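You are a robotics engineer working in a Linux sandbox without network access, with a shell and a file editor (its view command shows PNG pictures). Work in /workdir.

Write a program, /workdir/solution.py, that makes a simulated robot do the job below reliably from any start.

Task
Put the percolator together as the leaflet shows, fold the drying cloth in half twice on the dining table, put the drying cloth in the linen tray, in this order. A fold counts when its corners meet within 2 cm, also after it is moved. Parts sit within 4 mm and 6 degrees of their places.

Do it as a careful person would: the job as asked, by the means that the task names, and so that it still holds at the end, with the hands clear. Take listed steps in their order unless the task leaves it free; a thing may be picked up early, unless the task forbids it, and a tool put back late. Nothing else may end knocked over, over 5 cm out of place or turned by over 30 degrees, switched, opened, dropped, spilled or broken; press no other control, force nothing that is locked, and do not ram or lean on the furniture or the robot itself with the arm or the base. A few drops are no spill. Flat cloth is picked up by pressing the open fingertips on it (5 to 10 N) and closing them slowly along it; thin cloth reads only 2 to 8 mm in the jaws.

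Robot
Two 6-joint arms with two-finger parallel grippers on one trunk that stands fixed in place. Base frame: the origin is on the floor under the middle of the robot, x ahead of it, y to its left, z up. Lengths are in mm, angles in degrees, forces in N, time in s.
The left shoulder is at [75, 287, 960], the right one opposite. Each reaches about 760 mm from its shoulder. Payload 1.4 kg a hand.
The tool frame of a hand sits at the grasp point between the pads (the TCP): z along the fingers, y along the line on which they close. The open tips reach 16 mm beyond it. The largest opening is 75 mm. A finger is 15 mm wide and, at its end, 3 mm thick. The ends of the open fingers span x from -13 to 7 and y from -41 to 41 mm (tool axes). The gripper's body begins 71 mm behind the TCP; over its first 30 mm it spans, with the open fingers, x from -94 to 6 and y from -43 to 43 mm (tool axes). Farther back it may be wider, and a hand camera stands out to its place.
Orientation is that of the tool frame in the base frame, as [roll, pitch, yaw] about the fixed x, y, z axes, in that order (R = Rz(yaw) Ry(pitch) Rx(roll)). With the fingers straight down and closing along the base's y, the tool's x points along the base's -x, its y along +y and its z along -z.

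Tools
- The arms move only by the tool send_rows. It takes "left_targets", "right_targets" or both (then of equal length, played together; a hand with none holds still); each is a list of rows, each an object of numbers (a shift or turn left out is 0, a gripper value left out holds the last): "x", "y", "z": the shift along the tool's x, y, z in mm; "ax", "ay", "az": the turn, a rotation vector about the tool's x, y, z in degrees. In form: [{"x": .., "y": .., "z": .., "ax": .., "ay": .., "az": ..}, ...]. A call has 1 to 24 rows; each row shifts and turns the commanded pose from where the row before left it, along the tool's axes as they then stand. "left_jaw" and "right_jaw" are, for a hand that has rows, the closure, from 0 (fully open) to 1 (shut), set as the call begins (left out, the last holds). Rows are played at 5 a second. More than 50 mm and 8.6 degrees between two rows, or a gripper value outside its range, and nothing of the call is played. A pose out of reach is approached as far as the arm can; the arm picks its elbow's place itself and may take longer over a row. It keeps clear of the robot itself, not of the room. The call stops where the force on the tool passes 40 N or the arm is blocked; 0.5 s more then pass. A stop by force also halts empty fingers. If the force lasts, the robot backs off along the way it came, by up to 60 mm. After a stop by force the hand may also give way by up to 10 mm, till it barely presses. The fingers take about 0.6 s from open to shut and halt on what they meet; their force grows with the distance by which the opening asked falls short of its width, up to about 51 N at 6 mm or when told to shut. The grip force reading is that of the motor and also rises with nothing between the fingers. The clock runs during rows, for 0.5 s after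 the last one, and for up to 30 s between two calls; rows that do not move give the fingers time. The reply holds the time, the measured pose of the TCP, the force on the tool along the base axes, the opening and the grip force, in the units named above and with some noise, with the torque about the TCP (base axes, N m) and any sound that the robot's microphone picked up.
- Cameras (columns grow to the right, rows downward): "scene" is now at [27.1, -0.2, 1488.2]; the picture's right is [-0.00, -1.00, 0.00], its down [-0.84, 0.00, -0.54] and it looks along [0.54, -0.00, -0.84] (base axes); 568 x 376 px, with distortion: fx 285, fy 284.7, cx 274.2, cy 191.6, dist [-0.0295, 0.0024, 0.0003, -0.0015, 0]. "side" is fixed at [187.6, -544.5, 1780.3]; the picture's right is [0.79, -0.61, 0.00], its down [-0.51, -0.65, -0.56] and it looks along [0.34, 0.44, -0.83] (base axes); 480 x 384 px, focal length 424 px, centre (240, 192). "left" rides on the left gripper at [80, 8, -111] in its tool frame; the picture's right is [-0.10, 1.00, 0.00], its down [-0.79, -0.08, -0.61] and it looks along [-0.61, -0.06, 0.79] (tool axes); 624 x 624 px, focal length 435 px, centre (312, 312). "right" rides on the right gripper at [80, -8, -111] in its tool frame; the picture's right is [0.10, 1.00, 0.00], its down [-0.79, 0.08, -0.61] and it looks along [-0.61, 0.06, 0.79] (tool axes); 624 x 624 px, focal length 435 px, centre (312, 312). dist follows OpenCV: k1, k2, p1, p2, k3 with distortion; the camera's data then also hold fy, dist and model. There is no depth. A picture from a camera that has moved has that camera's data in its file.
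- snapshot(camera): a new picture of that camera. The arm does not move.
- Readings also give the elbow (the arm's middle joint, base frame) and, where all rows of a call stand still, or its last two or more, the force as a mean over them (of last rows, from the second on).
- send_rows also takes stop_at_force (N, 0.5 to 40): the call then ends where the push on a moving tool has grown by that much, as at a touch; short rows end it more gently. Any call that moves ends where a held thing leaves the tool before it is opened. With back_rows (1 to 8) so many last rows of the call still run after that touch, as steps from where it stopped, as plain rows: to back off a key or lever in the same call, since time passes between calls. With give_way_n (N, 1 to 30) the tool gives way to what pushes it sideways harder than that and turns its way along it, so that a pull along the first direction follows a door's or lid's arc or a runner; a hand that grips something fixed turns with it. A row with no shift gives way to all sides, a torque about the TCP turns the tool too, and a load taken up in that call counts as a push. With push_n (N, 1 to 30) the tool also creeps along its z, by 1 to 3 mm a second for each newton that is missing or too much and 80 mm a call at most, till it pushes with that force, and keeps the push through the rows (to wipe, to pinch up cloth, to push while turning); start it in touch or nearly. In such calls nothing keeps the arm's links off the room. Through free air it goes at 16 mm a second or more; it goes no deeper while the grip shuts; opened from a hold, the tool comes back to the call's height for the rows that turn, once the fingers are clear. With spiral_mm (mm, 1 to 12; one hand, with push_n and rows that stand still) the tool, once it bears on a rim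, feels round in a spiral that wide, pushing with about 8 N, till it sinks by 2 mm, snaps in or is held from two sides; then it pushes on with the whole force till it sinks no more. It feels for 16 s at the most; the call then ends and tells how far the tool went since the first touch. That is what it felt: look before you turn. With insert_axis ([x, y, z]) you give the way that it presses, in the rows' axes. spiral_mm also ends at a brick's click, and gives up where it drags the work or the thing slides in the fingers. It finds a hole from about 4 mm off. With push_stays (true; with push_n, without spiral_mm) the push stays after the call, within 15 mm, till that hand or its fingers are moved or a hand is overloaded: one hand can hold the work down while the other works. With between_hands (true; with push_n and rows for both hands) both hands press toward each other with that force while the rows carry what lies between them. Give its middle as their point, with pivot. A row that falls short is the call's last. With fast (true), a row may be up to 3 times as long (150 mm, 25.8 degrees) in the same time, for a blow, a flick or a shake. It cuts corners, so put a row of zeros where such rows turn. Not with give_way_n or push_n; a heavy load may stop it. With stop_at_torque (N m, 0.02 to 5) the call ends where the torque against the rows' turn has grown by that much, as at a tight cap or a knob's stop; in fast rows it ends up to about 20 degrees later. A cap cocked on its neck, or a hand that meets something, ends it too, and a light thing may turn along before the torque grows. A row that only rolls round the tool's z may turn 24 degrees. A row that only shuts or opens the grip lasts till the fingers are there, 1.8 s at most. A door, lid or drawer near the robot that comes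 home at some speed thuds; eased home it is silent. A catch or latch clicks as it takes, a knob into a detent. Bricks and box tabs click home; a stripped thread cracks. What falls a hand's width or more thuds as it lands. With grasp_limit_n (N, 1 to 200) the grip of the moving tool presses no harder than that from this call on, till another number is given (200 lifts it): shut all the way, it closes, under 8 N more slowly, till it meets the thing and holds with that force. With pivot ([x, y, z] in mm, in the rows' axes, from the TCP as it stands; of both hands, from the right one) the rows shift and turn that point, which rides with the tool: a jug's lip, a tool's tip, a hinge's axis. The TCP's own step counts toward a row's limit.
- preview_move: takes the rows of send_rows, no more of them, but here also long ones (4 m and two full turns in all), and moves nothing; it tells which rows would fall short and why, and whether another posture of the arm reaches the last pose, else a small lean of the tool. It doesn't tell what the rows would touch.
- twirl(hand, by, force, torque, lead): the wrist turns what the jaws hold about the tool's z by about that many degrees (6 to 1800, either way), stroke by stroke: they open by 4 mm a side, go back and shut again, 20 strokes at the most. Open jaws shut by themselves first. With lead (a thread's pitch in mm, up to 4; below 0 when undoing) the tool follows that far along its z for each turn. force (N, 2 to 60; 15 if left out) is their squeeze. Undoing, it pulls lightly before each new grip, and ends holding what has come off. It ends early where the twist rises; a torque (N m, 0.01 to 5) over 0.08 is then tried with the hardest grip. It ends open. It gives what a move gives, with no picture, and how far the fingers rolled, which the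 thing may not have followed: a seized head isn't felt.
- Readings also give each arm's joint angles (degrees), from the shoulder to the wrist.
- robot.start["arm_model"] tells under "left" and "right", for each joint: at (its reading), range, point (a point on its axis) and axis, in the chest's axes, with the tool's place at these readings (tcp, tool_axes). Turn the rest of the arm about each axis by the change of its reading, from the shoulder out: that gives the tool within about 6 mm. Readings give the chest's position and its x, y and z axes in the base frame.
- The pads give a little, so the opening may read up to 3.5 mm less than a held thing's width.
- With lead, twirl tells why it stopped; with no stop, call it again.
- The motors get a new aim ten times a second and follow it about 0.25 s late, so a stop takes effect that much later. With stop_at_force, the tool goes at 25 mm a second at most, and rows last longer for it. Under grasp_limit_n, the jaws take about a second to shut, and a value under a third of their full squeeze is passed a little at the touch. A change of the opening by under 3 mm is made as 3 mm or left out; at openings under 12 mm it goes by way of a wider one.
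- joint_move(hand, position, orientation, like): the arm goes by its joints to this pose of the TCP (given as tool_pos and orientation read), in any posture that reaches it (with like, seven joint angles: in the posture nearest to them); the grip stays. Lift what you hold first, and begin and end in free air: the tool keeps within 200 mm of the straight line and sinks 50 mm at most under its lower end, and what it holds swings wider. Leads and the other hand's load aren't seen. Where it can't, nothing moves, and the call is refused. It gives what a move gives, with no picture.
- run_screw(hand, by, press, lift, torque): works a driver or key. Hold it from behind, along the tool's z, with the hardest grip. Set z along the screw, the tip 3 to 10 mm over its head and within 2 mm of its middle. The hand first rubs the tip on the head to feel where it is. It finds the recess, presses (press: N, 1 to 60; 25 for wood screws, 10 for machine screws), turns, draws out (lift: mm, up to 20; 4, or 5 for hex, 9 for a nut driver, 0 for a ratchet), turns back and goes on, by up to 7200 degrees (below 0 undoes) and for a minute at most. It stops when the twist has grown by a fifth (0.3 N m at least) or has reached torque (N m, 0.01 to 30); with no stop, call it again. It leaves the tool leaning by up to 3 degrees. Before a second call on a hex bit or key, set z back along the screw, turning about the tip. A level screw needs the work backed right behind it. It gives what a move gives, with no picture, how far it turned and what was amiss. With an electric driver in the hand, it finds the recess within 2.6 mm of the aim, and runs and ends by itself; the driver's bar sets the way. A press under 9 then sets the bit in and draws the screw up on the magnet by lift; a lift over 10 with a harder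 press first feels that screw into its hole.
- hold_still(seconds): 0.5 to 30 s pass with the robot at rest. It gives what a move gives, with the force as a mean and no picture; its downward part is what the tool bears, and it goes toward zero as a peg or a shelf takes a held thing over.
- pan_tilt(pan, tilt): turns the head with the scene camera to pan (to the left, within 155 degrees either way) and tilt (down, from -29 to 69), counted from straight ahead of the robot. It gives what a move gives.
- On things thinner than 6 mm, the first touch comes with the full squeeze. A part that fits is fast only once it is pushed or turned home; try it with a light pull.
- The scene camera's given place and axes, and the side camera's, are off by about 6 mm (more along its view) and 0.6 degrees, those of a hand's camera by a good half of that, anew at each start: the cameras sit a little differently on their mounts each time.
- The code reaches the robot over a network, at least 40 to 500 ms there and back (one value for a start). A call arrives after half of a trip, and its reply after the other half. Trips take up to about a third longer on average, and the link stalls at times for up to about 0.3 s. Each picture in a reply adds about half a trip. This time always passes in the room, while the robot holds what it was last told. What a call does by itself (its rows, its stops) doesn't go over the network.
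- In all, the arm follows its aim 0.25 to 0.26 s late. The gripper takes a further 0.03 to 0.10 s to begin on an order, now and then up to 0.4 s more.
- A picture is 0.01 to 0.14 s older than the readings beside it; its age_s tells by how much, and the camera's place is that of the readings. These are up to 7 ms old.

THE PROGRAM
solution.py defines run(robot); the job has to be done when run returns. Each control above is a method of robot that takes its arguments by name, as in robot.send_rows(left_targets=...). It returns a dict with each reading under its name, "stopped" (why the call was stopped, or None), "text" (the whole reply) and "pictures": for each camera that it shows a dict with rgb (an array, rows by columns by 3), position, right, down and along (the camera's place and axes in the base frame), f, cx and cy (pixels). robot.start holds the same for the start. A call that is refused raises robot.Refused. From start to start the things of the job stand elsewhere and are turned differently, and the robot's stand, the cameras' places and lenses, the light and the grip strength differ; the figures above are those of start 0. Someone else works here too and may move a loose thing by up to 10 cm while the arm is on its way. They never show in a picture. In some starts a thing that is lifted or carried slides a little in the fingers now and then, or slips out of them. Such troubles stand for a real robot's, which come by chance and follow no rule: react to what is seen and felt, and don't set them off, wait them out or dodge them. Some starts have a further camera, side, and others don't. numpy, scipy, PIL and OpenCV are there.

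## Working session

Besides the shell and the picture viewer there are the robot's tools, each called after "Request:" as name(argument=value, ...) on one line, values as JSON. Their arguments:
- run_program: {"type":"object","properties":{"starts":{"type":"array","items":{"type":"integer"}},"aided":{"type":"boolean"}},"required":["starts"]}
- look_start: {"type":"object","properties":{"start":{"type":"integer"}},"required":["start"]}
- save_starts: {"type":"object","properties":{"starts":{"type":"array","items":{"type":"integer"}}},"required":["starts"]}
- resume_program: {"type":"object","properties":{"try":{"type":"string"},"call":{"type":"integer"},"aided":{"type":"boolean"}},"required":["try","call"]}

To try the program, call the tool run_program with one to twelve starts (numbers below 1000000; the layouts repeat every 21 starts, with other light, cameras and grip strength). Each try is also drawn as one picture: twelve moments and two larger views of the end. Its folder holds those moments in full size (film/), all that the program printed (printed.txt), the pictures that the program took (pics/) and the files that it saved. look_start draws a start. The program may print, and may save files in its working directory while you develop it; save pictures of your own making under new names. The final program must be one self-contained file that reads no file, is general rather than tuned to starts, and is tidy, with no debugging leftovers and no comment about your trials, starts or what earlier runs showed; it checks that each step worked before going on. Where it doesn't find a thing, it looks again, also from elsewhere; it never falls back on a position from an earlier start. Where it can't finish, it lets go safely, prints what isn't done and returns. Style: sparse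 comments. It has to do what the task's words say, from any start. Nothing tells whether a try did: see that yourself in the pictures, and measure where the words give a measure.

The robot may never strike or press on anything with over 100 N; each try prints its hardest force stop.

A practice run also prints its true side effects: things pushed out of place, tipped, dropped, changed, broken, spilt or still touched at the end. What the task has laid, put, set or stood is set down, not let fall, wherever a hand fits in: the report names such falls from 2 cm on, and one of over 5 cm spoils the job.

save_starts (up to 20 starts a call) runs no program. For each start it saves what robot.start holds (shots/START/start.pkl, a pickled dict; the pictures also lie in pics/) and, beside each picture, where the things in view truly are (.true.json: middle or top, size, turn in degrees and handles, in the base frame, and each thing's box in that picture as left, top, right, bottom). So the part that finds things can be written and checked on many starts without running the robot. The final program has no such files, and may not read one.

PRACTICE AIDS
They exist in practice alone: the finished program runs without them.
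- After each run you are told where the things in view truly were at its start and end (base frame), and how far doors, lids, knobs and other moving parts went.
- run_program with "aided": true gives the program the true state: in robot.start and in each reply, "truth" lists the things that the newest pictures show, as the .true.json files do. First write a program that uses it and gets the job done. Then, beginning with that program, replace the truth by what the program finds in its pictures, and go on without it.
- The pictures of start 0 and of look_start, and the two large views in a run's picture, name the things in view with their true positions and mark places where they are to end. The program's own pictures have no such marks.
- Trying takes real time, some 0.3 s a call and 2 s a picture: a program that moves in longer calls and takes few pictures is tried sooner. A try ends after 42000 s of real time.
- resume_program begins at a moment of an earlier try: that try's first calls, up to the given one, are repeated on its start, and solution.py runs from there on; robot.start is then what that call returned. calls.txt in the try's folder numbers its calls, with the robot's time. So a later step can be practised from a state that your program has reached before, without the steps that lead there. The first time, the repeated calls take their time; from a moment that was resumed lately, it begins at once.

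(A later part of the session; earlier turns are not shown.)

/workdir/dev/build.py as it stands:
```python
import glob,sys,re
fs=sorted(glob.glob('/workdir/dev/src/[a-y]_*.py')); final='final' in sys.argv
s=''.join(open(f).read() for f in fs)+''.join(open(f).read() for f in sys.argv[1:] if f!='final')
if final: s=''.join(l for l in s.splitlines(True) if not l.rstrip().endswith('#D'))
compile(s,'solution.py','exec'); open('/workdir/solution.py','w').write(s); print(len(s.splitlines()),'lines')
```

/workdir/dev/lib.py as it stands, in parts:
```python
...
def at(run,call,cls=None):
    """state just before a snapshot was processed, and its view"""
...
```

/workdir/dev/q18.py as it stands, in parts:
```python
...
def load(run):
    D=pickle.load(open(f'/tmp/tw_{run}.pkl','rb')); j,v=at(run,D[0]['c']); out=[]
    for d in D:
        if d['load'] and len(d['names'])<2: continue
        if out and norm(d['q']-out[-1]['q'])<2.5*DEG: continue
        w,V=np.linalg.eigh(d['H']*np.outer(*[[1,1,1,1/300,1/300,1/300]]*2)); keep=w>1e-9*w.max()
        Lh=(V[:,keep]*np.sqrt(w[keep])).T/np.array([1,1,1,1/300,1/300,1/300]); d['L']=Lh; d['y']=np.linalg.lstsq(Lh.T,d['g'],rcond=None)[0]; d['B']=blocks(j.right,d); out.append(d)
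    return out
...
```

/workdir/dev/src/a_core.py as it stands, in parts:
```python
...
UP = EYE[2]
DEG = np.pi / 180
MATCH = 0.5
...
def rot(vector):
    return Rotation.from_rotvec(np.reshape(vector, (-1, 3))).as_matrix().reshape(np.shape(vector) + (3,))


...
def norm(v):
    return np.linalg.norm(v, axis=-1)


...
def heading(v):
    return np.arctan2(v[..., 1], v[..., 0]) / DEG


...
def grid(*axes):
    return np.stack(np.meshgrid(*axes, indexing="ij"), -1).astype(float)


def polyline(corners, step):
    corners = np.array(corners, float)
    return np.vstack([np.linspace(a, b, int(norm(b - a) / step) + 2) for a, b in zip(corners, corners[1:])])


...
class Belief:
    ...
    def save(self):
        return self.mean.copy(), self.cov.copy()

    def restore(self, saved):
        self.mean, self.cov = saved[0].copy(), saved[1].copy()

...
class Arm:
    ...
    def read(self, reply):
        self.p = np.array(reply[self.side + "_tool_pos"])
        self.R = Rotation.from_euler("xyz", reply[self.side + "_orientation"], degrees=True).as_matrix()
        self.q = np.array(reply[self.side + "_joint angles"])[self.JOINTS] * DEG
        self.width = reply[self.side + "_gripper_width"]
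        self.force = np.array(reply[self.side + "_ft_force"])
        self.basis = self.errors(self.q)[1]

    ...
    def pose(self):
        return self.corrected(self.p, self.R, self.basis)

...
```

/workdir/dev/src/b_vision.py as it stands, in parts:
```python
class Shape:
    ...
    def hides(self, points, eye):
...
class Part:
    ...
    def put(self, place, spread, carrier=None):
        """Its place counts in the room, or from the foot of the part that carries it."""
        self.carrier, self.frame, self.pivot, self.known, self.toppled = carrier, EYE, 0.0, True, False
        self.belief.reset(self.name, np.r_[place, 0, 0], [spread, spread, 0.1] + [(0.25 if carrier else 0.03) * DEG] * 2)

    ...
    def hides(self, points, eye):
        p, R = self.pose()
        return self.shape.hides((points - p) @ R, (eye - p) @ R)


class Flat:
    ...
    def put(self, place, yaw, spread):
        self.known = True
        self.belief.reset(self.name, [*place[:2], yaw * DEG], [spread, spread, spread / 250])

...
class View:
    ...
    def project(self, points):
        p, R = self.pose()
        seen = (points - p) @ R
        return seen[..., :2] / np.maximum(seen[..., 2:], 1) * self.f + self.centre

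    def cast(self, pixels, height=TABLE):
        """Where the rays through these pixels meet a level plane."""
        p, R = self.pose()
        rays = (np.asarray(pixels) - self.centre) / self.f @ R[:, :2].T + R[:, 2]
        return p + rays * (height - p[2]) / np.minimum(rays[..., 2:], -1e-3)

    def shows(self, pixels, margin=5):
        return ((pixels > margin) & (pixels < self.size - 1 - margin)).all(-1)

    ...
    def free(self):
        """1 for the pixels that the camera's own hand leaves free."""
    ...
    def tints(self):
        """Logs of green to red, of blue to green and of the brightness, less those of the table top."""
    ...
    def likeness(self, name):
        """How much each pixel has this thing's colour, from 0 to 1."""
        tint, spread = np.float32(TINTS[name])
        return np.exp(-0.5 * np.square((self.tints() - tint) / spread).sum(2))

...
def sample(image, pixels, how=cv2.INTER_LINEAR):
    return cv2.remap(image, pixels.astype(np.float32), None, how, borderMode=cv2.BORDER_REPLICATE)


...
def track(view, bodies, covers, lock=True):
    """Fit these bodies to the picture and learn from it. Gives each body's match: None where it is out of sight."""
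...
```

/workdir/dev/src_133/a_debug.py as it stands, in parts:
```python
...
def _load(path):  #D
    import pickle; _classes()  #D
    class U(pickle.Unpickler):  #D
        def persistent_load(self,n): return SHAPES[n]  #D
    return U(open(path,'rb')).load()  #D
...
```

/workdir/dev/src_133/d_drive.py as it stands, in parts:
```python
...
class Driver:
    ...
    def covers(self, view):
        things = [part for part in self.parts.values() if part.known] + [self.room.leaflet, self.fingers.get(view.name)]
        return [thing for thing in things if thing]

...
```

```bash
cd /workdir && cat vv.py dev/cv.py | head -24; cat > dev/mont.py <<'EOF'
import cv2,numpy as np
def mont(ims,path,cols=3,size=None,labels=None):
    ims=[np.ascontiguousarray(im) for im in ims]
    if size: ims=[cv2.resize(im,(size,size*im.shape[0]//im.shape[1]),interpolation=cv2.INTER_AREA if size<im.shape[1] else cv2.INTER_CUBIC) for im in ims]
    h,w=max(im.shape[0] for im in ims),max(im.shape[1] for im in ims)
    m=np.zeros((h*((len(ims)+cols-1)//cols),w*cols,3),np.uint8)
    for i,im in enumerate(ims):
        y,x=i//cols*h,i%cols*w; m[y:y+im.shape[0],x:x+im.shape[1]]=im
        if labels and i<len(labels): cv2.putText(m,str(labels[i]),(x+4,y+16),0,.55,(0,0,255),2)
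    cv2.imwrite(path,m)
EOF
cat > dev/q30.py <<'EOF'
# pot yaw estimate against truth, at each part's checkpoint
exec(open('/workdir/dev/lib.py').read())
for d in sorted(sum((glob.glob(f'/workdir/runs/{r}_start*') for r in sys.argv[1:]),[])):
    S=sorted(glob.glob(d+'/s[0-9]*.pkl')); out=[]
    for f in S[7:80:8]:
        st,cam,pic,T=_load(f)
        if 'pot' in T: out.append(int((st['room'].pot_yaw-T['pot']['yaw']+90)%180-90))
    print(d[-12:],T.get('pot',{}).get('yaw'),out)
EOF
python3 dev/q30.py 124 125 119
```

```text
import sys,cv2,numpy as np,glob
sys.path.insert(0,'dev'); from mont import mont
# vv.py run cols size x y half calls...
d=glob.glob('runs/'+sys.argv[1])[0]; cols,size,x,y,h=map(int,sys.argv[2:7]); ims=[]
for k in sys.argv[7:]:
    im=cv2.imread(f'{d}/v{int(k):03d}.jpg'); im=im[max(0,y-h):y+h,max(0,x-h):x+h]
    ims.append(np.uint8(255*(im[::-1,::-1]/255)**.75) if im.shape[0]==im.shape[1] else im)
mont(ims,'pics/m.png',cols,size,sys.argv[7:])
import cv2,sys,glob,json,numpy as np; sys.path.insert(0,'/workdir/dev')
from mont import mont
# cv.py run cam x y half cols width [first last]: crops about a world point
run,cam=sys.argv[1:3]; x,y,half,cols,w=map(int,sys.argv[3:8]); fs=sorted(glob.glob(f'/workdir/runs/{run}*/pics/*_{cam}.png'))
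if len(sys.argv)>8: fs=eval('fs['+sys.argv[8]+']') if ',' not in sys.argv[8] else [fs[int(i)] for i in sys.argv[8].split(',')]
ims=[]
for f in fs:
    d=json.load(open(f[:-3]+'json')); X=np.array([d['right'],d['down'],d['along']])@(np.array([x,y,790])-d['position']); u=X[:2]/X[2]*d['f']+[d['cx'],d['cy']]; r=int(half/X[2]*d['f'])
    ims.append(cv2.resize(cv2.getRectSubPix(cv2.imread(f),(2*r,int(1.6*r)),tuple(map(float,u))),(w,int(w*.8)),interpolation=cv2.INTER_CUBIC))
mont(ims,'/workdir/pics/m.png',cols,None,[f.split('/')[-1][:3] for f in fs])
119_start147 20.0 [-10, -5, -5, -5, -5, -5, 0, 0, 0, 0]
119_start148 1.0 [4, -6, -6, -6, -6, -6, -6, -6, -6, -6]
119_start149 -1.0 [1, 6, 6, 6, 6, 6, 6, 6, 6, 6]
119_start150 -1.0 [6, -4, -4, -4, -4, -4, -4, -4, -4, -4]
119_start151 8.0 [-8, -3, -3, -3, -3, -3, -3, -3, -3, -3]
119_start152 -6.0 [6, 1, 1, 1, 1, 1, 1, 6, 6, 6]
119_start153 3.0 [2, -8, -8, -8, -8, -8, -8, -3, -3, -3]
119_start154 8.0 [2, -3, -3, -3, -3, -3, -3, -3, -3, -3]
119_start155 0.0 [5, -5, -5, 5, 5, 5, 5, 5, 5, 5]
119_start156 1.0 [4, -6, -6, -6, -6, -6, -6, -6, -6, -6]
119_start157 0.0 [5, 0, -5, -5, -5, -5, -5, -5, -5, -5]
119_start158 5.0 [0, 0, 0, -5, -5, -5]
124_start158 5.0 [0, 0, 0, 0, 0, 0, 0, 0, 0, 0]
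124_start159 12.0 [3, -2, -2, 8, 8, 8, 8, 8, 8, 8]
124_start160 0.0 [0, -5, -5, -5, -5, -5, -5, -5, -5, -5]
124_start161 -1.0 [1, -4, -4, -4, -4, -4, -4, -4, -4, -4]
124_start162 12.0 [-72, 3, -2, -2, -2, -2, -2, -12, -12, -12]
124_start163 9.0 [1, -4, -4, -4, -4, -4, -4, -4, -4, -4]
124_start164 0.0 [0, -5, -5, -5, -5, -5, -5, -5, -5, -5]
124_start165 -1.0 [0, -5, -5, -5, -4, -4, -4, -4, -4, -4]
124_start166 17.0 [-12, -2, -2, -2, -2, -2, -2, -2, -2, -2]
124_start167 2.0 [-2, -2, -2, -2, -2, -2, -2, -2, -2, -2]
124_start168 20.0 [5, 5, 5, 5, 5, 5, 5, 5, 5, 5]
124_start169 1.0 [-1, -1, -1, -1, -1, -1, -1, -1, -1, -1]
125_start170 -1.0 [1, -4, -4, -4, -4, -4, -4, -4, -4, -4]
125_start171 -1.0 [1, -4, -4, -4, -4, -4, -4, -4, -4, -4]
125_start172 8.0 [2, -3, -3, -3, -3, -3, -3, -3, -3, -3]
125_start173 -6.0 [1, -4, -4, -4, -4, 1, 1, 6, 6, 6]
125_start174 3.0 [2, -3, -3, -3, -3, -3, -3, -3, -3, -3]
125_start175 8.0 [2, 2, 2, 2, 2, 2, 2, 2, 2, 2]
125_start176 0.0 [5, -5, -5, -5, 5, 5, 5, 5, 5, 5]
125_start177 1.0 [4, -6, -6, -6, -6, -6, -6, -6, -6, -6]
125_start178 0.0 [0, 0, 0, 0, 0, 0, 0, 0, 0, 0]
125_start179 5.0 [0, 0, 0, -5, -5, -5, -5, -5, -5, -5]
125_start181 0.0 [0, 0, 0, 0, 0, 0, 0, 0, 0, 0]
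125_start183 12.0 [3, 3, 3, -2, -2, -2, -2, -2, -12, -12]
```

```bash
cd /workdir && cat > dev/q31.py <<'EOF'
exec(open('/workdir/dev/lib.py').read())
E=[]
for d in sorted(sum((glob.glob(f'/workdir/runs/{r}_start*') for r in sys.argv[1:]),[])):
    S=sorted(glob.glob(d+'/s[0-9]*.pkl')); out=[]
    for f in S[15:72:14]:
        st,cam,pic,T=_load(f); v=st['pot_votes']
        if 'pot' not in T: continue
        a=np.arange(36)*5.; k=v.argmax(); e=[5.*k]
        for frac in (0.3,0.5,0.7):
            w=np.maximum(v-(np.median(v)+frac*(v.max()-np.median(v))),0)*(np.abs((a-5*k+90)%180-90)<=25)
            e.append(np.angle((w*np.exp(2j*a*DEG)).sum())/2/DEG)
        e=(np.array(e)-T['pot']['yaw']+90)%180-90; E.append(e); out.append(e[[0,2]].round().astype(int).tolist())
    if np.abs(out).max()>6: print(d[-12:],T.get('pot',{}).get('yaw'),out, np.roll(v,6)[:16].round())
E=np.array(E); print(E.mean(0),E.std(0),np.abs(E).max(0))
EOF
python3 dev/q31.py 124 125 119
```

```text
119_start149 -1.0 [[6, 8], [6, 8], [6, 8], [6, 8], [6, 10]] [-38. -28. -16.  -6.  -2.  -1.  -0.   0.  -1.  -1.  -1.   0.   0.  -4.  -7. -10.]
119_start152 -6.0 [[1, 12], [1, 11], [1, 11], [1, 11], [6, 11]] [-15. -16. -14.  -8.  -8.   1.   7.   5.  -1.  -1.  -1.  -1.  -1.  -1.  -3.  -5.]
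119_start153 3.0 [[-8, -6], [-8, -6], [-8, -6], [-3, 2], [-3, 2]] [-19. -20. -21. -20. -15.  -3.  -0.  -3.  -4.  -4.  -5.  -4.  -3.  -5.  -5.  -5.]
119_start157 0.0 [[0, 9], [-5, -3], [-5, -3], [-5, -3], [-5, -3]] [-38. -38. -39. -36. -31.  26.  19.  -9.  -5.  -7. -11. -10.  -9.  -8. -11. -11.]
124_start159 12.0 [[-2, 4], [8, 6], [8, 6], [8, 6], [8, 6]] [-35. -31. -28. -25. -30. -24. -18.  -9.  -8.   8.  12.  -9. -16. -20. -20. -20.]
124_start161 -1.0 [[-4, -7], [-4, -5], [-4, -4], [-4, -4], [-4, -4]] [-41. -35. -24. -16.   1.  26.  -0. -22. -14. -10. -14. -20. -22. -18. -27. -23.]
124_start162 12.0 [[3, 4], [-2, -9], [-2, -9], [-12, -12], [-12, -12]] [ -9.  -7.  -6.  -6.  -5.  -3.   6.   2.   1.  -5. -16. -17. -24. -30. -29. -29.]
125_start173 -6.0 [[-4, -5], [-4, -3], [1, 9], [1, 10], [6, 12]] [-15. -14. -11.  -8. -10.   0.   4.   1.  -2.  -2.  -2.  -3.  -4.  -5.  -5.  -6.]
125_start183 12.0 [[3, 1], [-2, -11], [-2, -11], [-2, -11], [-12, -10]] [  0.   0.   0.   0.   1.   1.  13.   9.  -1. -11. -14. -14. -19. -18. -17. -16.]
[-2.01  1.35  0.53 -0.61] [3.93 4.79 4.73 4.51] [12.   14.5  12.32 12.02]
```

```bash
cd /workdir/dev && python3 build.py && cat queue.json && cat x40.py && cat ../ev.sh ../sm.sh
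```

```text
2314 lines
{"*": [{}]}

def run(robot):
    NOTE(robot.start); _LOG[2] = 0; NEXTPAR(robot)
    job = Job(robot)
    try: job.build()
    except Trouble as e: print('GAVE UP',e); LOG('GAVE UP',e)
#!/bin/bash
# events of the given run dirs
for d in "$@"; do echo "== $d"; grep -E "TROUBLE|SLID|DOUBT|STOP|SHORT|RESYNC|GAVE|SEATED|staged|^try|${X:-zzzz}" runs/$d/log.txt | grep -v "^try 0 0" | cut -c1-${W:-130} | uniq -c | sed 's/^ *1 //' ; done
#!/bin/bash
# one line per run: cloth numbers
for d in "$@"; do echo -n "$(basename $d): "; grep -E "^flanks|^held|^gap|^  at|^  grip|GAVE|TROUBLE|SHORT|STOP|CORNERS [0-9]+ (turned|folded|lifted|RESULT)" $d/log.txt | sed -E 's/CORNERS [0-9]+ //; s/spread //; s/ O \[[^]]*\]//; s/ L \[.*//; s/ 43 .*//; s/, / /g; s/SHORT (left|right).*\(row [0-9]+: /SHORT \1 /; s/\(1 is.*short by//; s/; the commanded.*//; s/stopped in row [0-9]+//; s/(turned) [0-9]+ rel \[(\[[^]]*\]).*/\1 \2/; s/^(held \[[^]]*\] [0-9.]+).*/\1/; s/^  at ([0-9.]+).*/at \1/; s/^(gap [-0-9.]+).*/\1/; s/(lifted [0-9]+).*/\1/; s/([0-9][0-9])\.[0-9]*/\1/g; s/  */ /g; s/\[ /[/g; s/ \]/]/g' | tr '\n' '|' | cut -c1-${W:-600}; echo; done
```

Request:
run_program(starts=[196,204,198,202], aided=true)

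```text
start 196: the program ran to its end; ended at 561 s after 370 calls; force stops 0; side effects: none; picture: runs/135_start196/film.png
truly, at the start (base frame, mm): coffee pot middle [507.0, -241.0, 807.0], turned 8.0 degrees; pump stem middle [419.0, -374.0, 815.0], turned -141.0 degrees; copper spring middle [511.0, -331.0, 760.0], turned -95.0 degrees; coffee filter cup middle [290.0, -418.0, 770.0], turned 31.0 degrees; spreader plate middle [337.0, -225.0, 757.0], turned -59.0 degrees; coffee pot lid middle [678.0, -346.0, 773.0], turned -96.0 degrees; amber knob middle [310.0, -342.0, 765.0], turned -154.0 degrees; drying cloth middle [425.0, 41.0, 751.0], its own corners [[276.0, -164.0, 751.0], [558.0, -166.0, 751.0], [567.0, 237.0, 751.0], [285.0, 239.0, 751.0]], 100% lying open; dining table top [521.0, 30.0, 750.0], turned -90.0 degrees; linen tray top [513.0, 429.0, 757.0], turned -82.0 degrees
truly, at the end (base frame, mm): coffee pot middle [507.0, -241.0, 807.0], turned 8.0 degrees; pump stem middle [508.0, -241.0, 819.0], turned -121.0 degrees; copper spring middle [509.0, -241.0, 815.0], turned -134.0 degrees; coffee filter cup middle [508.0, -240.0, 845.0], turned 77.0 degrees; spreader plate middle [509.0, -240.0, 872.0], turned -97.0 degrees; coffee pot lid middle [509.0, -241.0, 881.0], turned -84.0 degrees; amber knob middle [509.0, -241.0, 910.0], turned -116.0 degrees; drying cloth middle [497.0, 448.0, 762.0], its own corners [[588.0, 521.0, 758.0], [577.0, 524.0, 760.0], [587.0, 520.0, 760.0], [583.0, 525.0, 762.0]], 27% lying open; dining table top [521.0, 30.0, 750.0], turned -90.0 degrees; linen tray top [513.0, 429.0, 757.0], turned -82.0 degrees; linen tray middle [513.0, 429.0, 765.0], turned -82.0 degrees
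Setback: the right arm was stopped on its way: stopped in row 6 (right hand): the held thing left the tool; the commanded pose is now the measured one.
Setback: the spring is not where it was.
Done.

start 204: the program ran to its end; ended at 573 s after 354 calls; force stops 0; side effects: none; picture: runs/135_start204/film.png
truly, at the start (base frame, mm): coffee pot middle [435.0, -353.0, 807.0], turned 12.0 degrees; pump stem middle [692.0, -374.0, 815.0], turned 28.0 degrees; copper spring middle [301.0, -282.0, 760.0], turned 6.0 degrees; coffee filter cup middle [345.0, -510.0, 770.0], turned -155.0 degrees; spreader plate middle [282.0, -351.0, 757.0], turned 24.0 degrees; coffee pot lid middle [573.0, -501.0, 773.0], turned 179.0 degrees; amber knob middle [295.0, -421.0, 765.0], turned -81.0 degrees; drying cloth middle [457.0, -56.0, 751.0], its own corners [[312.0, -263.0, 751.0], [593.0, -261.0, 751.0], [596.0, 142.0, 751.0], [314.0, 140.0, 751.0]], 100% lying open; dining table top [521.0, -70.0, 750.0], turned -90.0 degrees; linen tray top [491.0, 305.0, 757.0], turned -108.0 degrees; linen tray middle [491.0, 305.0, 765.0], turned -108.0 degrees
truly, at the end (base frame, mm): coffee pot middle [436.0, -353.0, 807.0], turned 12.0 degrees; pump stem middle [438.0, -354.0, 819.0], turned 26.0 degrees; copper spring middle [438.0, -354.0, 815.0], turned -8.0 degrees; coffee filter cup middle [437.0, -354.0, 845.0], turned -127.0 degrees; spreader plate middle [438.0, -354.0, 872.0], turned 90.0 degrees; coffee pot lid middle [438.0, -353.0, 881.0], turned -168.0 degrees; amber knob middle [438.0, -354.0, 910.0], turned -62.0 degrees; drying cloth middle [480.0, 325.0, 762.0], its own corners [[591.0, 351.0, 758.0], [585.0, 356.0, 760.0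], [592.0, 355.0, 761.0], [592.0, 359.0, 762.0]], 27% lying open; dining table top [521.0, -70.0, 750.0], turned -90.0 degrees; linen tray top [491.0, 305.0, 757.0], turned -108.0 degrees
Done.

start 198: the program ran to its end; ended at 566 s after 382 calls; force stops 0; side effects: none; picture: runs/135_start198/film.png
truly, at the start (base frame, mm): coffee pot middle [454.0, -232.0, 807.0], turned 1.0 degrees; pump stem middle [410.0, -376.0, 815.0], turned -79.0 degrees; copper spring middle [705.0, -376.0, 760.0], turned 97.0 degrees; coffee filter cup middle [659.0, -264.0, 770.0], turned -146.0 degrees; spreader plate middle [306.0, -292.0, 757.0], turned -115.0 degrees; coffee pot lid middle [537.0, -380.0, 773.0], turned -87.0 degrees; amber knob middle [322.0, -377.0, 765.0], turned -147.0 degrees; drying cloth middle [451.0, 44.0, 751.0], its own corners [[290.0, -150.0, 751.0], [570.0, -171.0, 751.0], [605.0, 230.0, 751.0], [325.0, 251.0, 751.0]], 100% lying open; dining table top [521.0, 30.0, 750.0], turned -90.0 degrees; linen tray top [528.0, 390.0, 757.0], turned -79.0 degrees
truly, at the end (base frame, mm): coffee pot middle [454.0, -232.0, 807.0], turned 1.0 degrees; pump stem middle [455.0, -232.0, 819.0], turned -54.0 degrees; copper spring middle [454.0, -231.0, 815.0], turned 76.0 degrees; coffee filter cup middle [455.0, -232.0, 845.0], turned -137.0 degrees; spreader plate middle [456.0, -232.0, 872.0], turned -103.0 degrees; coffee pot lid middle [456.0, -232.0, 881.0], turned -63.0 degrees; amber knob middle [457.0, -232.0, 910.0], turned -120.0 degrees; drying cloth middle [502.0, 405.0, 762.0], its own corners [[589.0, 481.0, 758.0], [581.0, 482.0, 760.0], [587.0, 480.0, 760.0], [583.0, 484.0, 761.0]], 27% lying open;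 dining table top [521.0, 30.0, 750.0], turned -90.0 degrees; linen tray top [527.0, 390.0, 757.0], turned -78.0 degrees; linen tray middle [527.0, 390.0, 765.0], turned -78.0 degrees
Setback: the stem is not where it was.
Setback: the right arm was stopped on its way: stopped in row 4 (right hand): the held thing left the tool; the commanded pose is now the measured one.
Setback: the hand does not get to the cup.
Setback: the right arm was stopped on its way: stopped in row 4 (right hand): the held thing left the tool; the commanded pose is now the measured one.
Done.

start 202: the program ran to its end; ended at 461 s after 330 calls; force stops 0; side effects: none; picture: runs/135_start202/film.png
truly, at the start (base frame, mm): coffee pot middle [439.0, -365.0, 807.0], turned 0.0 degrees; pump stem middle [422.0, -497.0, 815.0], turned -149.0 degrees; copper spring middle [591.0, -331.0, 760.0], turned -139.0 degrees; coffee filter cup middle [297.0, -524.0, 770.0], turned -81.0 degrees; spreader plate middle [298.0, -348.0, 757.0], turned -81.0 degrees; coffee pot lid middle [688.0, -450.0, 773.0], turned 131.0 degrees; amber knob middle [305.0, -447.0, 765.0], turned 81.0 degrees; drying cloth middle [438.0, -80.0, 751.0], its own corners [[284.0, -280.0, 751.0], [564.0, -290.0, 751.0], [586.0, 112.0, 751.0], [304.0, 122.0, 751.0]], 100% lying open; dining table top [521.0, -70.0, 750.0], turned -90.0 degrees; linen tray top [467.0, 276.0, 757.0], turned -96.0 degrees; linen tray middle [467.0, 276.0, 765.0], turned -96.0 degrees
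truly, at the end (base frame, mm): coffee pot middle [439.0, -365.0, 807.0], turned 0.0 degrees; pump stem middle [443.0, -366.0, 819.0], turned -130.0 degrees; copper spring middle [442.0, -365.0, 815.0], turned 150.0 degrees; coffee filter cup middle [443.0, -366.0, 845.0], turned -46.0 degrees; spreader plate middle [443.0, -366.0, 872.0], turned -39.0 degrees; coffee pot lid middle [441.0, -365.0, 881.0], turned 135.0 degrees; amber knob middle [442.0, -365.0, 910.0], turned 101.0 degrees; drying cloth middle [464.0, 292.0, 761.0], its own corners [[571.0, 342.0, 758.0], [567.0, 343.0, 760.0], [564.0, 342.0, 761.0], [562.0, 347.0, 762.0]], 27% lying open; dining table top [521.0, -70.0, 750.0], turned -90.0 degrees; linen tray top [467.0, 276.0, 757.0], turned -96.0 degrees
Setback: the spring is not where it was.
Done.
```

```bash
cd /workdir && python3 dev/q30.py 135; python3 dev/q31.py 135; X="^plan|^miss" ./ev.sh 135_start196 135_start198 | head -80; grep SEATED runs/135_start202/log.txt
```

```text
135_start196 8.0 [2, 2, 2, 22, -8, -8, -8, -8, -8, -8]
135_start198 1.0 [4, -6, -6, -6, -6, -6, -6, -6, -6, -6]
135_start202 0.0 [0, 0, 0, 0, 0, 0, 0, 0, 0, 0]
135_start204 12.0 [3, 3, -2, -2, -2, -2, -2, -2, -2, -2]
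135_start196 8.0 [[2, 2], [2, 2], [-8, -2], [-8, -2], [-8, -2]] [-39. -28. -15. -12.  -8.   2.  13.   7.   0.  -6.  -4.  -4.  -2.  -7.  -9.  -9.]
135_start204 12.0 [[3, 3], [-2, -2], [-2, -7], [-2, -9], [-2, -10]] [  0.   0.   0.   0.   0.   0.   3.   3.   4.  -0.  -7.  -9. -13. -13. -12. -11.]
[-2.75 -2.32 -1.58 -2.8 ] [3.56 4.68 3.43 2.44] [ 8.   10.68  9.77  6.65]
== 135_start196
plan 25.0 0.0 3.75
miss [ 0.39  0.   -0.53]
SEATED stem [1.25 0.46 4.01] [2.0, 1.0, 4.0] tilt 0
plan 10.0 4.8 1.23
miss [ 0.55  0.31 -0.24]
STOP stopped in row 6 (right hand): the held thing left the tool; the commanded pose is now the measured one
TROUBLE the right arm was stopped on its way: stopped in row 6 (right hand): the held thing left the tool; the commanded pose is n
DOUBT spring 0.45
TROUBLE the spring is not where it was
SHORT right hand out of reach, approached as far as the arm can: row 7 (row 7: joint 4 at its end (1 is at the shoulder); short by
plan 10.0 0.5 1.23
miss [ 0.2  -0.14 -0.96]
SLID [4.75 0.15 0.05 0.   0.  ] [ 4.88  1.11 -1.24 -0.07 -0.08]
SLID [ 4.88  1.11 -1.24 -0.07 -0.08] [ 4.11  0.11 -0.8  -0.01 -0.12]
SEATED spring [ 2.1   0.06 54.99] [3.0, 1.0, 55.0] tilt 0
plan 15.0 0.5 1.25
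miss [-0.86  0.06  0.1 ]
SEATED cup [-0.54  0.26 75.  ] [0.0, 1.0, 75.0] tilt 0
plan 10.0 1.5 0.0
miss [-0.34  0.72 -0.41]
SEATED plate [  0.33  -0.14 115.06] [2.0, 0.0, 115.0] tilt 0
plan 40.0 0.0 7.5
miss [-0.48  1.88  0.15]
SEATED lid [  1.36  -0.35 108.05] [2.0, 0.0, 108.0] tilt 0
plan 15.0 1.0 1.25
miss [ 0.67 -0.01  0.42]
SEATED knob [ -2.61  -2.71 145.37] [2.0, 0.0, 145.0] tilt 0
== 135_start198
plan 15.0 0.0 1.25
DOUBT stem 0.19
TROUBLE the stem is not where it was
plan 15.0 0.0 1.25
miss [-0.53 -0.16 -0.76]
SEATED stem [-0.9  -0.44  4.  ] [0.0, 0.0, 4.0] tilt 0
plan 25.0 14.05 3.84
miss [ 0.15 -0.12 -0.85]
SEATED spring [ 0.02  0.17 54.98] [2.0, 1.0, 55.0] tilt 0
plan 30.0 0.5 9.99
miss [-0.29 -0.3  -0.27]
STOP stopped in row 4 (right hand): the held thing left the tool; the commanded pose is now the measured one
TROUBLE the right arm was stopped on its way: stopped in row 4 (right hand): the held thing left the tool; the commanded pose is n
SHORT right hand out of reach, approached as far as the arm can: row 1 (row 1: the arm can't take that pose from this posture; sho
RESYNC [-3.81  5.67 -2.62] [-0.28  0.56  0.18]
plan 35.0 1.32 14.65
miss [ 3.65 -0.77  7.15]
TROUBLE the hand does not get to the cup
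plan 35.0 0.0 14.65
RESYNC [ 1.53 -6.85 -0.8 ] [-0.   -0.   -0.24]
miss [-0.35 -0.47 -0.06]
RESYNC [3.84 2.77 5.19] [ 0.4  -1.32  0.33]
SEATED cup [-0.84  0.05 74.97] [1.0, 1.0, 75.0] tilt 0
plan 10.0 0.5 0.0
RESYNC [-6.91 -3.33 -3.48] [-0.24  1.3  -0.24]
miss [-0.48  0.   -0.7 ]
SLID [ 2.4  -0.25 -0.11  0.   -0.  ] [ 1.76 -0.23 -5.33 -0.   -0.02]
SEATED plate [  0.26  -0.52 115.04] [2.0, 0.0, 115.0] tilt 0
plan 10.0 0.0 0.0
miss [-0.81  0.08 -0.98]
STOP stopped in row 4 (right hand): the held thing left the tool; the commanded pose is now the measured one
TROUBLE the right arm was stopped on its way: stopped in row 4 (right hand): the held thing left the tool; the commanded pose is n
plan 10.0 0.0 0.0
miss [ 0.25 -0.51  0.74]
SEATED lid [  0.09  -0.4  107.99] [2.0, 0.0, 108.0] tilt 0
plan 10.0 0.0 0.0
miss [-0.44 -0.73  0.14]
SEATED knob [ -0.6   -2.31 145.4 ] [3.0, 0.0, 145.0] tilt 0
SEATED stem [ 2.14 -0.47  4.  ] [3.0, 0.0, 4.0] tilt 0
SEATED spring [ 0.15  0.02 54.99] [2.0, 0.0, 55.0] tilt 0
SEATED cup [ 0.98 -0.86 75.01] [2.0, -1.0, 75.0] tilt 0
SEATED plate [  2.52  -1.11 114.99] [4.0, -1.0, 115.0] tilt 0
SEATED lid [  1.46  -0.17 108.07] [2.0, -1.0, 108.0] tilt 0
SEATED knob [ -0.26  -0.11 145.44] [3.0, 0.0, 145.0] tilt 0
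```

```bash
cd /workdir && cat > dev/q32.py <<'EOF'
exec(open('/workdir/dev/lib.py').read())
ims=[];labs=[]
for run,calls in (('135_start196',None),('125_start183',None),('125_start173',None)):
    S=[int(f[-7:-4]) for f in sorted(glob.glob(f'/workdir/runs/{run}/s[0-9]*.pkl'))]
    for c in [S[i] for i in (6,7,8,15,23)]:
        j,v=at(run,c); pot=j.parts['pot']
        if not pot.known:
            j2,_=at(run,S[7]); pot=j2.parts['pot']
        else: track(v,[pot],j.covers(v))
        yaw=j.T['pot']['yaw']; w=polyline([(66,0,45),(76,0,62),(76,0,92)],6)
        P=np.vstack([w,w*[-1,1,1]])@rot(UP*yaw*DEG).T+pot.at(); px=v.project(P); m=v.project(pot.at(60)); r=int(120*v.f/norm(pot.at(60)-v.pose()[0]))
        im=cv2.getRectSubPix(np.uint8(255*(v.rgb[...,::-1]/255)**.7),(2*r,2*r),tuple(map(float,m))); k=300/(2*r); im=cv2.resize(im,(300,300),interpolation=cv2.INTER_CUBIC)
        for x in px: cv2.circle(im,tuple(np.int32((x-m+r)*k)),1,(0,0,255),-1)
        ims.append(im[::-1,::-1] if v.arm else im); labs.append(f'{run[-3:]} {c}')
mont(ims,'/workdir/pics/m.png',5,None,labs)
EOF
python3 dev/q32.py
```

```text
(no output)
```

View /workdir/pics/m.png

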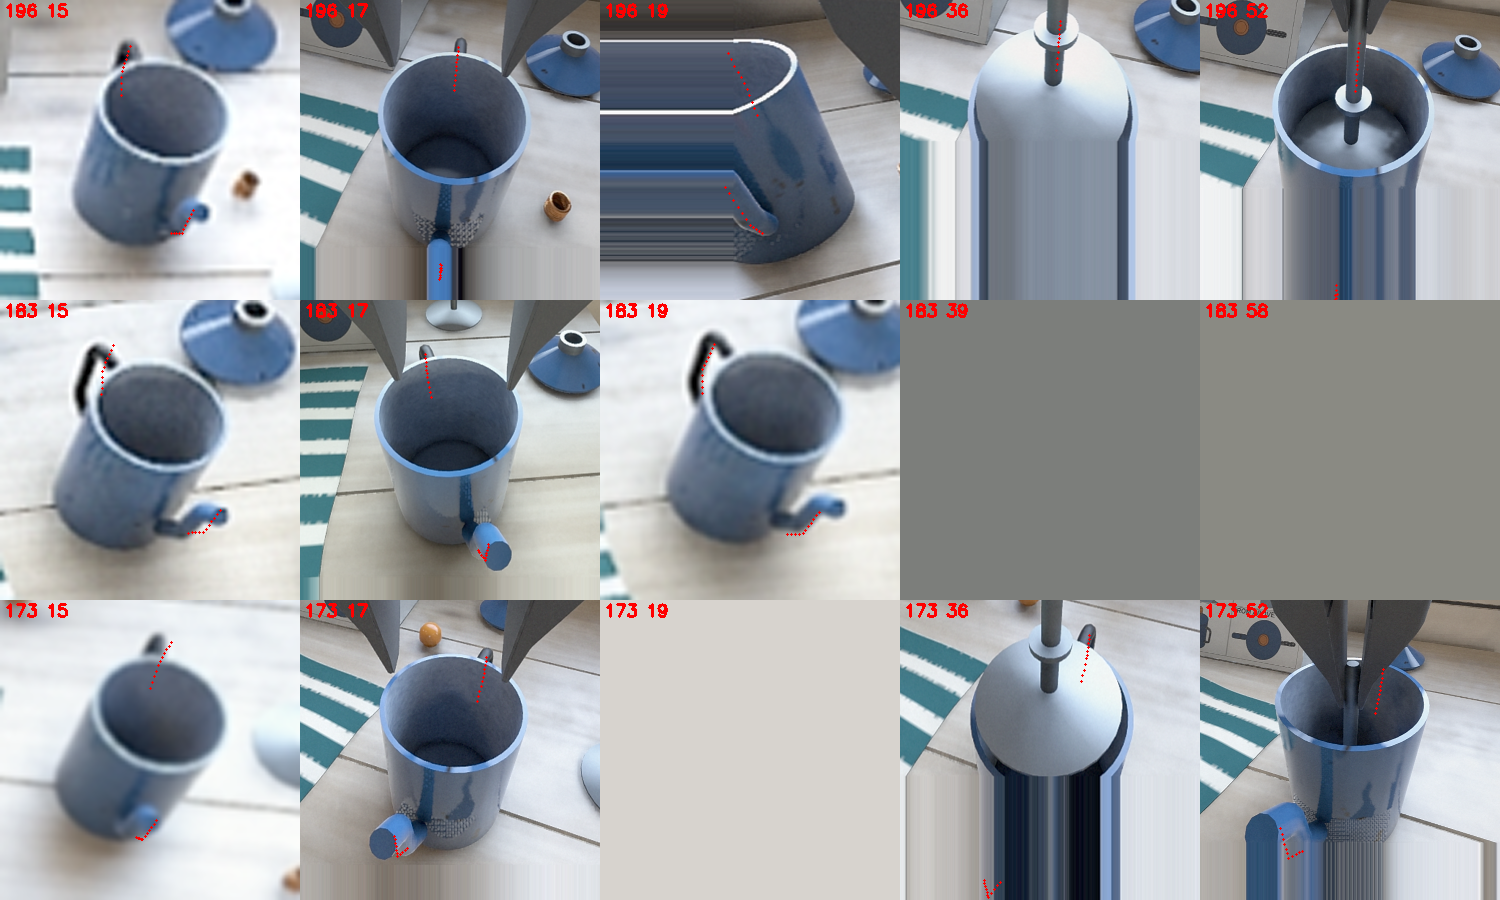

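```bash
cd /workdir && cat > dev/q33.py <<'EOF'
exec(open('/workdir/dev/lib.py').read())
from multiprocessing import Pool
def one(run):
    S=[int(f[-7:-4]) for f in sorted(glob.glob(f'/workdir/runs/{run}/s[0-9]*.pkl'))]; out=[]
    for a,c in zip(S[6:70],S[7:71]):
        j,v=at(run,a); j2,_=at(run,c); pot=j.parts['pot']
        if not pot.known:
            if not j2.parts['pot'].known: continue
            pot.put(j2.parts['pot'].at(),3)
        m=track(v,[pot],j.covers(v))['pot']
        if (m or 0)<=MATCH or 'pot' not in j.T: continue
        out.append((run,a,j.T['pot']['yaw'],j.belief.save()))
    return out
runs=[d.split('/')[-1] for r in sys.argv[1:] for d in sorted(glob.glob(f'/workdir/runs/{r}_start*'))]
with Pool(8) as p: R=sum(p.map(one,runs),[])
pickle.dump(R,open('/tmp/potviews.pkl','wb')); print(len(R))
EOF
nproc; time OMP_NUM_THREADS=1 python3 dev/q33.py 119 124 125 135
cat > dev/q34.py <<'EOF'
exec(open('/workdir/dev/lib.py').read())
R=pickle.load(open('/tmp/potviews.pkl','rb')); G=grid(np.arange(-110,111,1.),[0],np.arange(0,130,1.))[:,0]; A=np.zeros(G.shape[:2]+(3,)); N=np.zeros(G.shape[:2])
for run,a,yaw,b in R[::2]:
    j,v=at(run,a); j.belief.restore(b); pot=j.parts['pot']; pot.known=True
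    eye=v.pose()[0]; off=abs((heading(pot.at()-eye)-yaw+90)%180-90)
    if off<18: continue
    P=G@rot(UP*yaw*DEG).T+pot.at(); px=v.project(P); c=v.shows(px)&(sample(v.free(),px)>.9)
    for o in j.covers(v):
        if o.name!='fingers' if hasattr(o,'name') else False: c[c]=~o.hides(v.cast(px[c]),eye)
    A+=sample(np.float32(v.rgb),px)*c[...,None]; N+=c
im=np.uint8(A/np.maximum(N,1)[...,None]).transpose(1,0,2)[::-1,:,::-1]; im=cv2.resize(im,None,fx=6,fy=6)
for x in range(-100,101,20): cv2.line(im,((x+110)*6,0),((x+110)*6,780),(0,255,0),1); cv2.putText(im,str(x),((x+110)*6,14),0,.5,(0,0,255))
for z in range(20,130,20): cv2.line(im,(0,(129-z)*6),(1326,(129-z)*6),(0,255,0),1); cv2.putText(im,str(z),(0,(129-z)*6),0,.5,(0,0,255))
cv2.imwrite('/workdir/pics/m.png',im); print(N.max())
EOF
python3 dev/q34.py
```

```text
2
2213
158.0
real	2m5.497s
user	3m56.624s
sys	0m6.437s
```

View /workdir/pics/m.png

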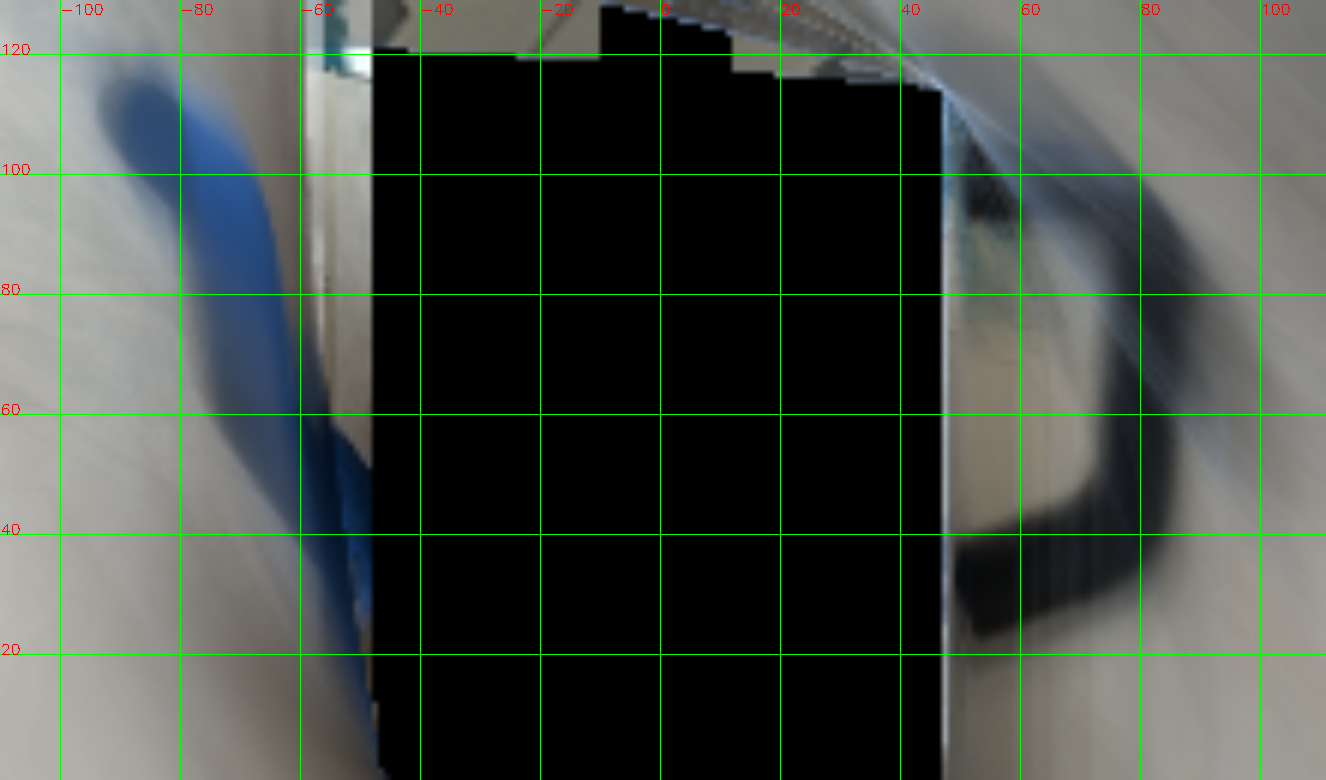

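```bash
cd /workdir && cat > dev/q35.py <<'EOF'
exec(open('/workdir/dev/lib.py').read())
from multiprocessing import Pool
R=pickle.load(open('/tmp/potviews.pkl','rb'))
W=np.vstack([polyline([(-68,0,60),(-73,0,95),(-84,0,107)],6),polyline([(62,0,97),(76,0,94),(80,0,80),(80,0,45)],6)])
def one(x):
    run,a,yaw,b=x
    j,v=at(run,a); j.belief.restore(b); pot=j.parts['pot']; pot.known=True; eye=v.pose()[0]
    P=W@rot(np.outer(np.arange(0,360,3)*DEG,UP)).swapaxes(-1,-2)+pot.at(); px=v.project(P); c=v.shows(px)&(sample(v.free(),px)>.9)
    for o in j.covers(v):
        if isinstance(o,Part): c[c]=~o.hides(v.cast(px[c]),eye)
    return run,a,yaw,v.name,c,sample(v.tints(),px),sample(v.likeness('pot'),px)
with Pool(2) as p: O=p.map(one,R)
pickle.dump((W,O),open('/tmp/potsamples.pkl','wb'))
EOF
time OMP_NUM_THREADS=1 python3 dev/q35.py
cat > dev/q36.py <<'EOF'
import pickle,numpy as np,itertools
np.set_printoptions(precision=1,suppress=True,linewidth=200)
W,O=pickle.load(open('/tmp/potsamples.pkl','rb')); sp=W[:,0]<0
def ev(name,f,smooth=(1,2,1)):
    E={}; V={}
    for run,a,yaw,cam,c,t,l in O:
        V[run]=V.get(run,0)+f(c,t,l,cam); v=sum(w*np.roll(V[run],k-len(smooth)//2) for k,w in enumerate(smooth))
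        E.setdefault(run,[]).append((3*v.argmax()-yaw+180)%360-180)
    e=np.concatenate([x[1:] for x in E.values()]); h=(e+90)%180-90
    print(name,'mean %.1f sd %.1f max %.0f >6: %.3f flipped %.3f'%(h.mean(),h.std(),abs(h).max(),(abs(h)>6).mean(),(abs(e)>90).mean()),[(r[-7:],int(max(abs((np.array(x[1:])+90)%180-90)))) for r,x in E.items() if max(abs((np.array(x[1:])+90)%180-90))>6])
old=lambda t,l:np.maximum(l,t[...,2]<-1.2)
blue=lambda t:(t[...,1]>0.15)&(t[...,1]>0.6*t[...,0])
new=lambda t,l,d=-0.7:np.where(sp,blue(t),t[...,2]<d)*1.
for b in (0.4,0.25,0.15):
    ev(f'old {b}',lambda c,t,l,cam:((old(t,l)-b)*c).sum(1))
    ev(f'new {b}',lambda c,t,l,cam:((new(t,l)-b)*c).sum(1))
    ev(f'any {b}',lambda c,t,l,cam:(((blue(t)|(t[...,2]<-.9))-b)*c).sum(1))
def con(tone,c,k=4):
    ok=c&np.roll(c,k,0)&np.roll(c,-k,0); return ((tone-np.maximum(np.roll(tone,k,0),np.roll(tone,-k,0))).clip(0)*ok).sum(1)
for k in (3,4):
    ev(f'con new {k}',lambda c,t,l,cam:con(new(t,l),c,k))
    ev(f'con dark {k}',lambda c,t,l,cam:con(-t[...,2].clip(-1.2,0.3),c,k))
EOF
python3 dev/q36.py
```

```text
old 0.4 mean 0.6 sd 3.8 max 66 >6: 0.039 flipped 0.023 [('tart148', 10), ('tart149', 7), ('tart150', 16), ('tart156', 11), ('tart162', 66), ('tart163', 18), ('tart166', 38), ('tart170', 7), ('tart173', 21), ('tart175', 44)]
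new 0.4 mean 0.2 sd 7.0 max 85 >6: 0.023 flipped 0.006 [('tart159', 54), ('tart170', 7), ('tart198', 85)]
any 0.4 mean -0.0 sd 1.5 max 26 >6: 0.000 flipped 0.003 [('tart196', 26)]
old 0.25 mean 0.6 sd 1.9 max 47 >6: 0.004 flipped 0.020 [('tart148', 10), ('tart149', 7), ('tart163', 18), ('tart175', 47)]
new 0.25 mean -2.5 sd 25.1 max 88 >6: 0.115 flipped 0.076 [('tart148', 49), ('tart152', 78), ('tart153', 87), ('tart154', 62), ('tart159', 75), ('tart161', 44), ('tart164', 87), ('tart166', 83), ('tart169', 79), ('tart170', 7), ('tart176', 48), ('tart177', 88), ('tart196', 88), ('tart198', 85)]
any 0.25 mean -0.3 sd 3.5 max 44 >6: 0.006 flipped 0.014 [('tart161', 44), ('tart196', 26)]
old 0.15 mean 0.6 sd 1.8 max 47 >6: 0.003 flipped 0.023 [('tart148', 10), ('tart175', 47)]
new 0.15 mean -4.3 sd 47.5 max 90 >6: 0.355 flipped 0.195 [('tart147', 76), ('tart148', 79), ('tart149', 89), ('tart150', 83), ('tart152', 78), ('tart153', 87), ('tart154', 89), ('tart156', 74), ('tart159', 84), ('tart161', 71), ('tart163', 69), ('tart164', 87), ('tart166', 83), ('tart168', 82), ('tart169', 79), ('tart170', 89), ('tart171', 86), ('tart173', 81), ('tart174', 81), ('tart175', 88), ('tart176', 75), ('tart177', 88), ('tart178', 69), ('tart181', 90), ('tart196', 88), ('tart198', 88), ('tart202', 90)]
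any 0.15 mean 0.1 sd 16.3 max 84 >6: 0.066 flipped 0.042 [('tart153', 84), ('tart161', 44), ('tart163', 69), ('tart164', 69), ('tart169', 52), ('tart174', 54), ('tart196', 32), ('tart198', 77)]
con new 3 mean 8.3 sd 68.9 max 90 >6: 0.738 flipped 0.287 [('tart147', 82), ('tart148', 89), ('tart149', 89), ('tart150', 86), ('tart151', 82), ('tart152', 81), ('tart153', 81), ('tart154', 89), ('tart155', 78), ('tart156', 85), ('tart157', 87), ('tart158', 85), ('tart158', 88), ('tart159', 84), ('tart160', 75), ('tart161', 89), ('tart162', 75), ('tart163', 90), ('tart164', 87), ('tart165', 76), ('tart166', 82), ('tart167', 89), ('tart168', 79), ('tart169', 83), ('tart170', 89), ('tart171', 86), ('tart172', 61), ('tart173', 84), ('tart174', 87), ('tart175', 88), ('tart176', 90), ('tart177', 85), ('tart178', 72), ('tart179', 82), ('tart181', 90), ('tart183', 66), ('tart196', 88), ('tart198', 85), ('tart202', 90), ('tart204', 75)]
con dark 3 mean -4.2 sd 73.8 max 90 >6: 0.813 flipped 0.377 [('tart147', 82), ('tart148', 80), ('tart149', 89), ('tart150', 86), ('tart151', 82), ('tart152', 81), ('tart153', 81), ('tart154', 89), ('tart155', 90), ('tart156', 88), ('tart157', 69), ('tart158', 85), ('tart158', 88), ('tart159', 84), ('tart160', 90), ('tart161', 89), ('tart162', 90), ('tart163', 90), ('tart164', 87), ('tart165', 90), ('tart166', 82), ('tart167', 88), ('tart168', 82), ('tart169', 83), ('tart170', 89), ('tart171', 86), ('tart172', 86), ('tart173', 81), ('tart174', 87), ('tart175', 89), ('tart176', 90), ('tart177', 88), ('tart178', 72), ('tart179', 88), ('tart181', 87), ('tart183', 90), ('tart196', 88), ('tart198', 85), ('tart202', 87), ('tart204', 90)]
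con new 4 mean 1.2 sd 65.2 max 90 >6: 0.699 flipped 0.332 [('tart147', 70), ('tart148', 89), ('tart149', 89), ('tart150', 86), ('tart151', 82), ('tart152', 81), ('tart153', 84), ('tart154', 89), ('tart155', 75), ('tart156', 74), ('tart157', 87), ('tart158', 85), ('tart158', 85), ('tart159', 84), ('tart160', 75), ('tart161', 79), ('tart162', 75), ('tart163', 81), ('tart164', 87), ('tart165', 72), ('tart166', 79), ('tart167', 88), ('tart168', 67), ('tart169', 82), ('tart170', 89), ('tart171', 86), ('tart172', 61), ('tart173', 81), ('tart174', 81), ('tart175', 88), ('tart176', 81), ('tart177', 88), ('tart178', 72), ('tart179', 85), ('tart181', 90), ('tart183', 57), ('tart196', 85), ('tart198', 85), ('tart202', 90), ('tart204', 75)]
con dark 4 mean -10.5 sd 68.2 max 90 >6: 0.797 flipped 0.422 [('tart147', 73), ('tart148', 80), ('tart149', 89), ('tart150', 83), ('tart151', 82), ('tart152', 84), ('tart153', 84), ('tart154', 89), ('tart155', 90), ('tart156', 85), ('tart157', 69), ('tart158', 85), ('tart158', 85), ('tart159', 84), ('tart160', 69), ('tart161', 71), ('tart162', 90), ('tart163', 81), ('tart164', 87), ('tart165', 87), ('tart166', 79), ('tart167', 88), ('tart168', 70), ('tart169', 82), ('tart170', 89), ('tart171', 86), ('tart172', 83), ('tart173', 84), ('tart174', 78), ('tart175', 88), ('tart176', 90), ('tart177', 88), ('tart178', 72), ('tart179', 85), ('tart181', 90), ('tart183', 78), ('tart196', 85), ('tart198', 88), ('tart202', 90), ('tart204', 90)]
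real	1m6.495s
user	1m57.840s
sys	0m9.905s
```

```bash
cd /workdir && cat > dev/q37.py <<'EOF'
exec(open('/workdir/dev/lib.py').read())
W,O=pickle.load(open('/tmp/potsamples.pkl','rb'))
load=[bool(_load(f'/workdir/runs/{o[0]}/s{o[1]:03d}.pkl')[0]['right'].load) for o in O]
def ev(name,f,use):
    E={}; V={}
    for (run,a,yaw,cam,c,t,l),ld in zip(O,load):
        V[run]=V.get(run,np.zeros(120))+f(c,t,l,cam)*use(ld,cam); v=2*V[run]+np.roll(V[run],1)+np.roll(V[run],-1)
        E.setdefault(run,[]).append((3*v.argmax()-yaw+90)%180-90)
    h=np.concatenate([x[1:] for x in E.values()])
    print(name,'mean %.1f sd %.1f max %.0f >6: %.3f'%(h.mean(),h.std(),abs(h).max(),(abs(h)>6).mean()),[(r[-3:],[int(e) for e in x[:12]]) for r,x in E.items() if max(abs(np.array(x[1:])))>6])
blue=lambda t:(t[...,1]>0.15)&(t[...,1]>0.6*t[...,0])
for b in (0.35,0.4,0.5):
  for d in (-0.9,-1.1):
    for n,use in (('all',lambda ld,cam:1),('scan',lambda ld,cam:not ld)):
        ev(f'{b} {d} {n}',lambda c,t,l,cam:(((blue(t)|(t[...,2]<d))-b)*c).sum(1),use)
EOF
python3 dev/q37.py | cut -c1-330
```

```text
0.35 -0.9 all mean -0.1 sd 1.5 max 26 >6: 0.000 [('196', [4, 1, 1, 1, 1, 1, 1, -26, 1, 1, 1, 1])]
0.35 -0.9 scan mean -0.2 sd 1.2 max 4 >6: 0.000 []
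0.35 -1.1 all mean -0.0 sd 1.5 max 5 >6: 0.000 []
0.35 -1.1 scan mean -0.4 sd 1.3 max 5 >6: 0.000 []
0.4 -0.9 all mean -0.0 sd 1.5 max 26 >6: 0.000 [('196', [4, 1, 1, 1, 1, 1, 1, -26, 1, 1, 1, 1])]
0.4 -0.9 scan mean -0.2 sd 1.2 max 4 >6: 0.000 []
0.4 -1.1 all mean 0.0 sd 1.5 max 5 >6: 0.000 []
0.4 -1.1 scan mean -0.5 sd 1.3 max 5 >6: 0.000 []
0.5 -0.9 all mean -0.1 sd 1.4 max 4 >6: 0.000 []
0.5 -0.9 scan mean -0.3 sd 1.2 max 4 >6: 0.000 []
0.5 -1.1 all mean -0.0 sd 1.5 max 5 >6: 0.000 []
0.5 -1.1 scan mean -0.5 sd 1.3 max 5 >6: 0.000 []
```

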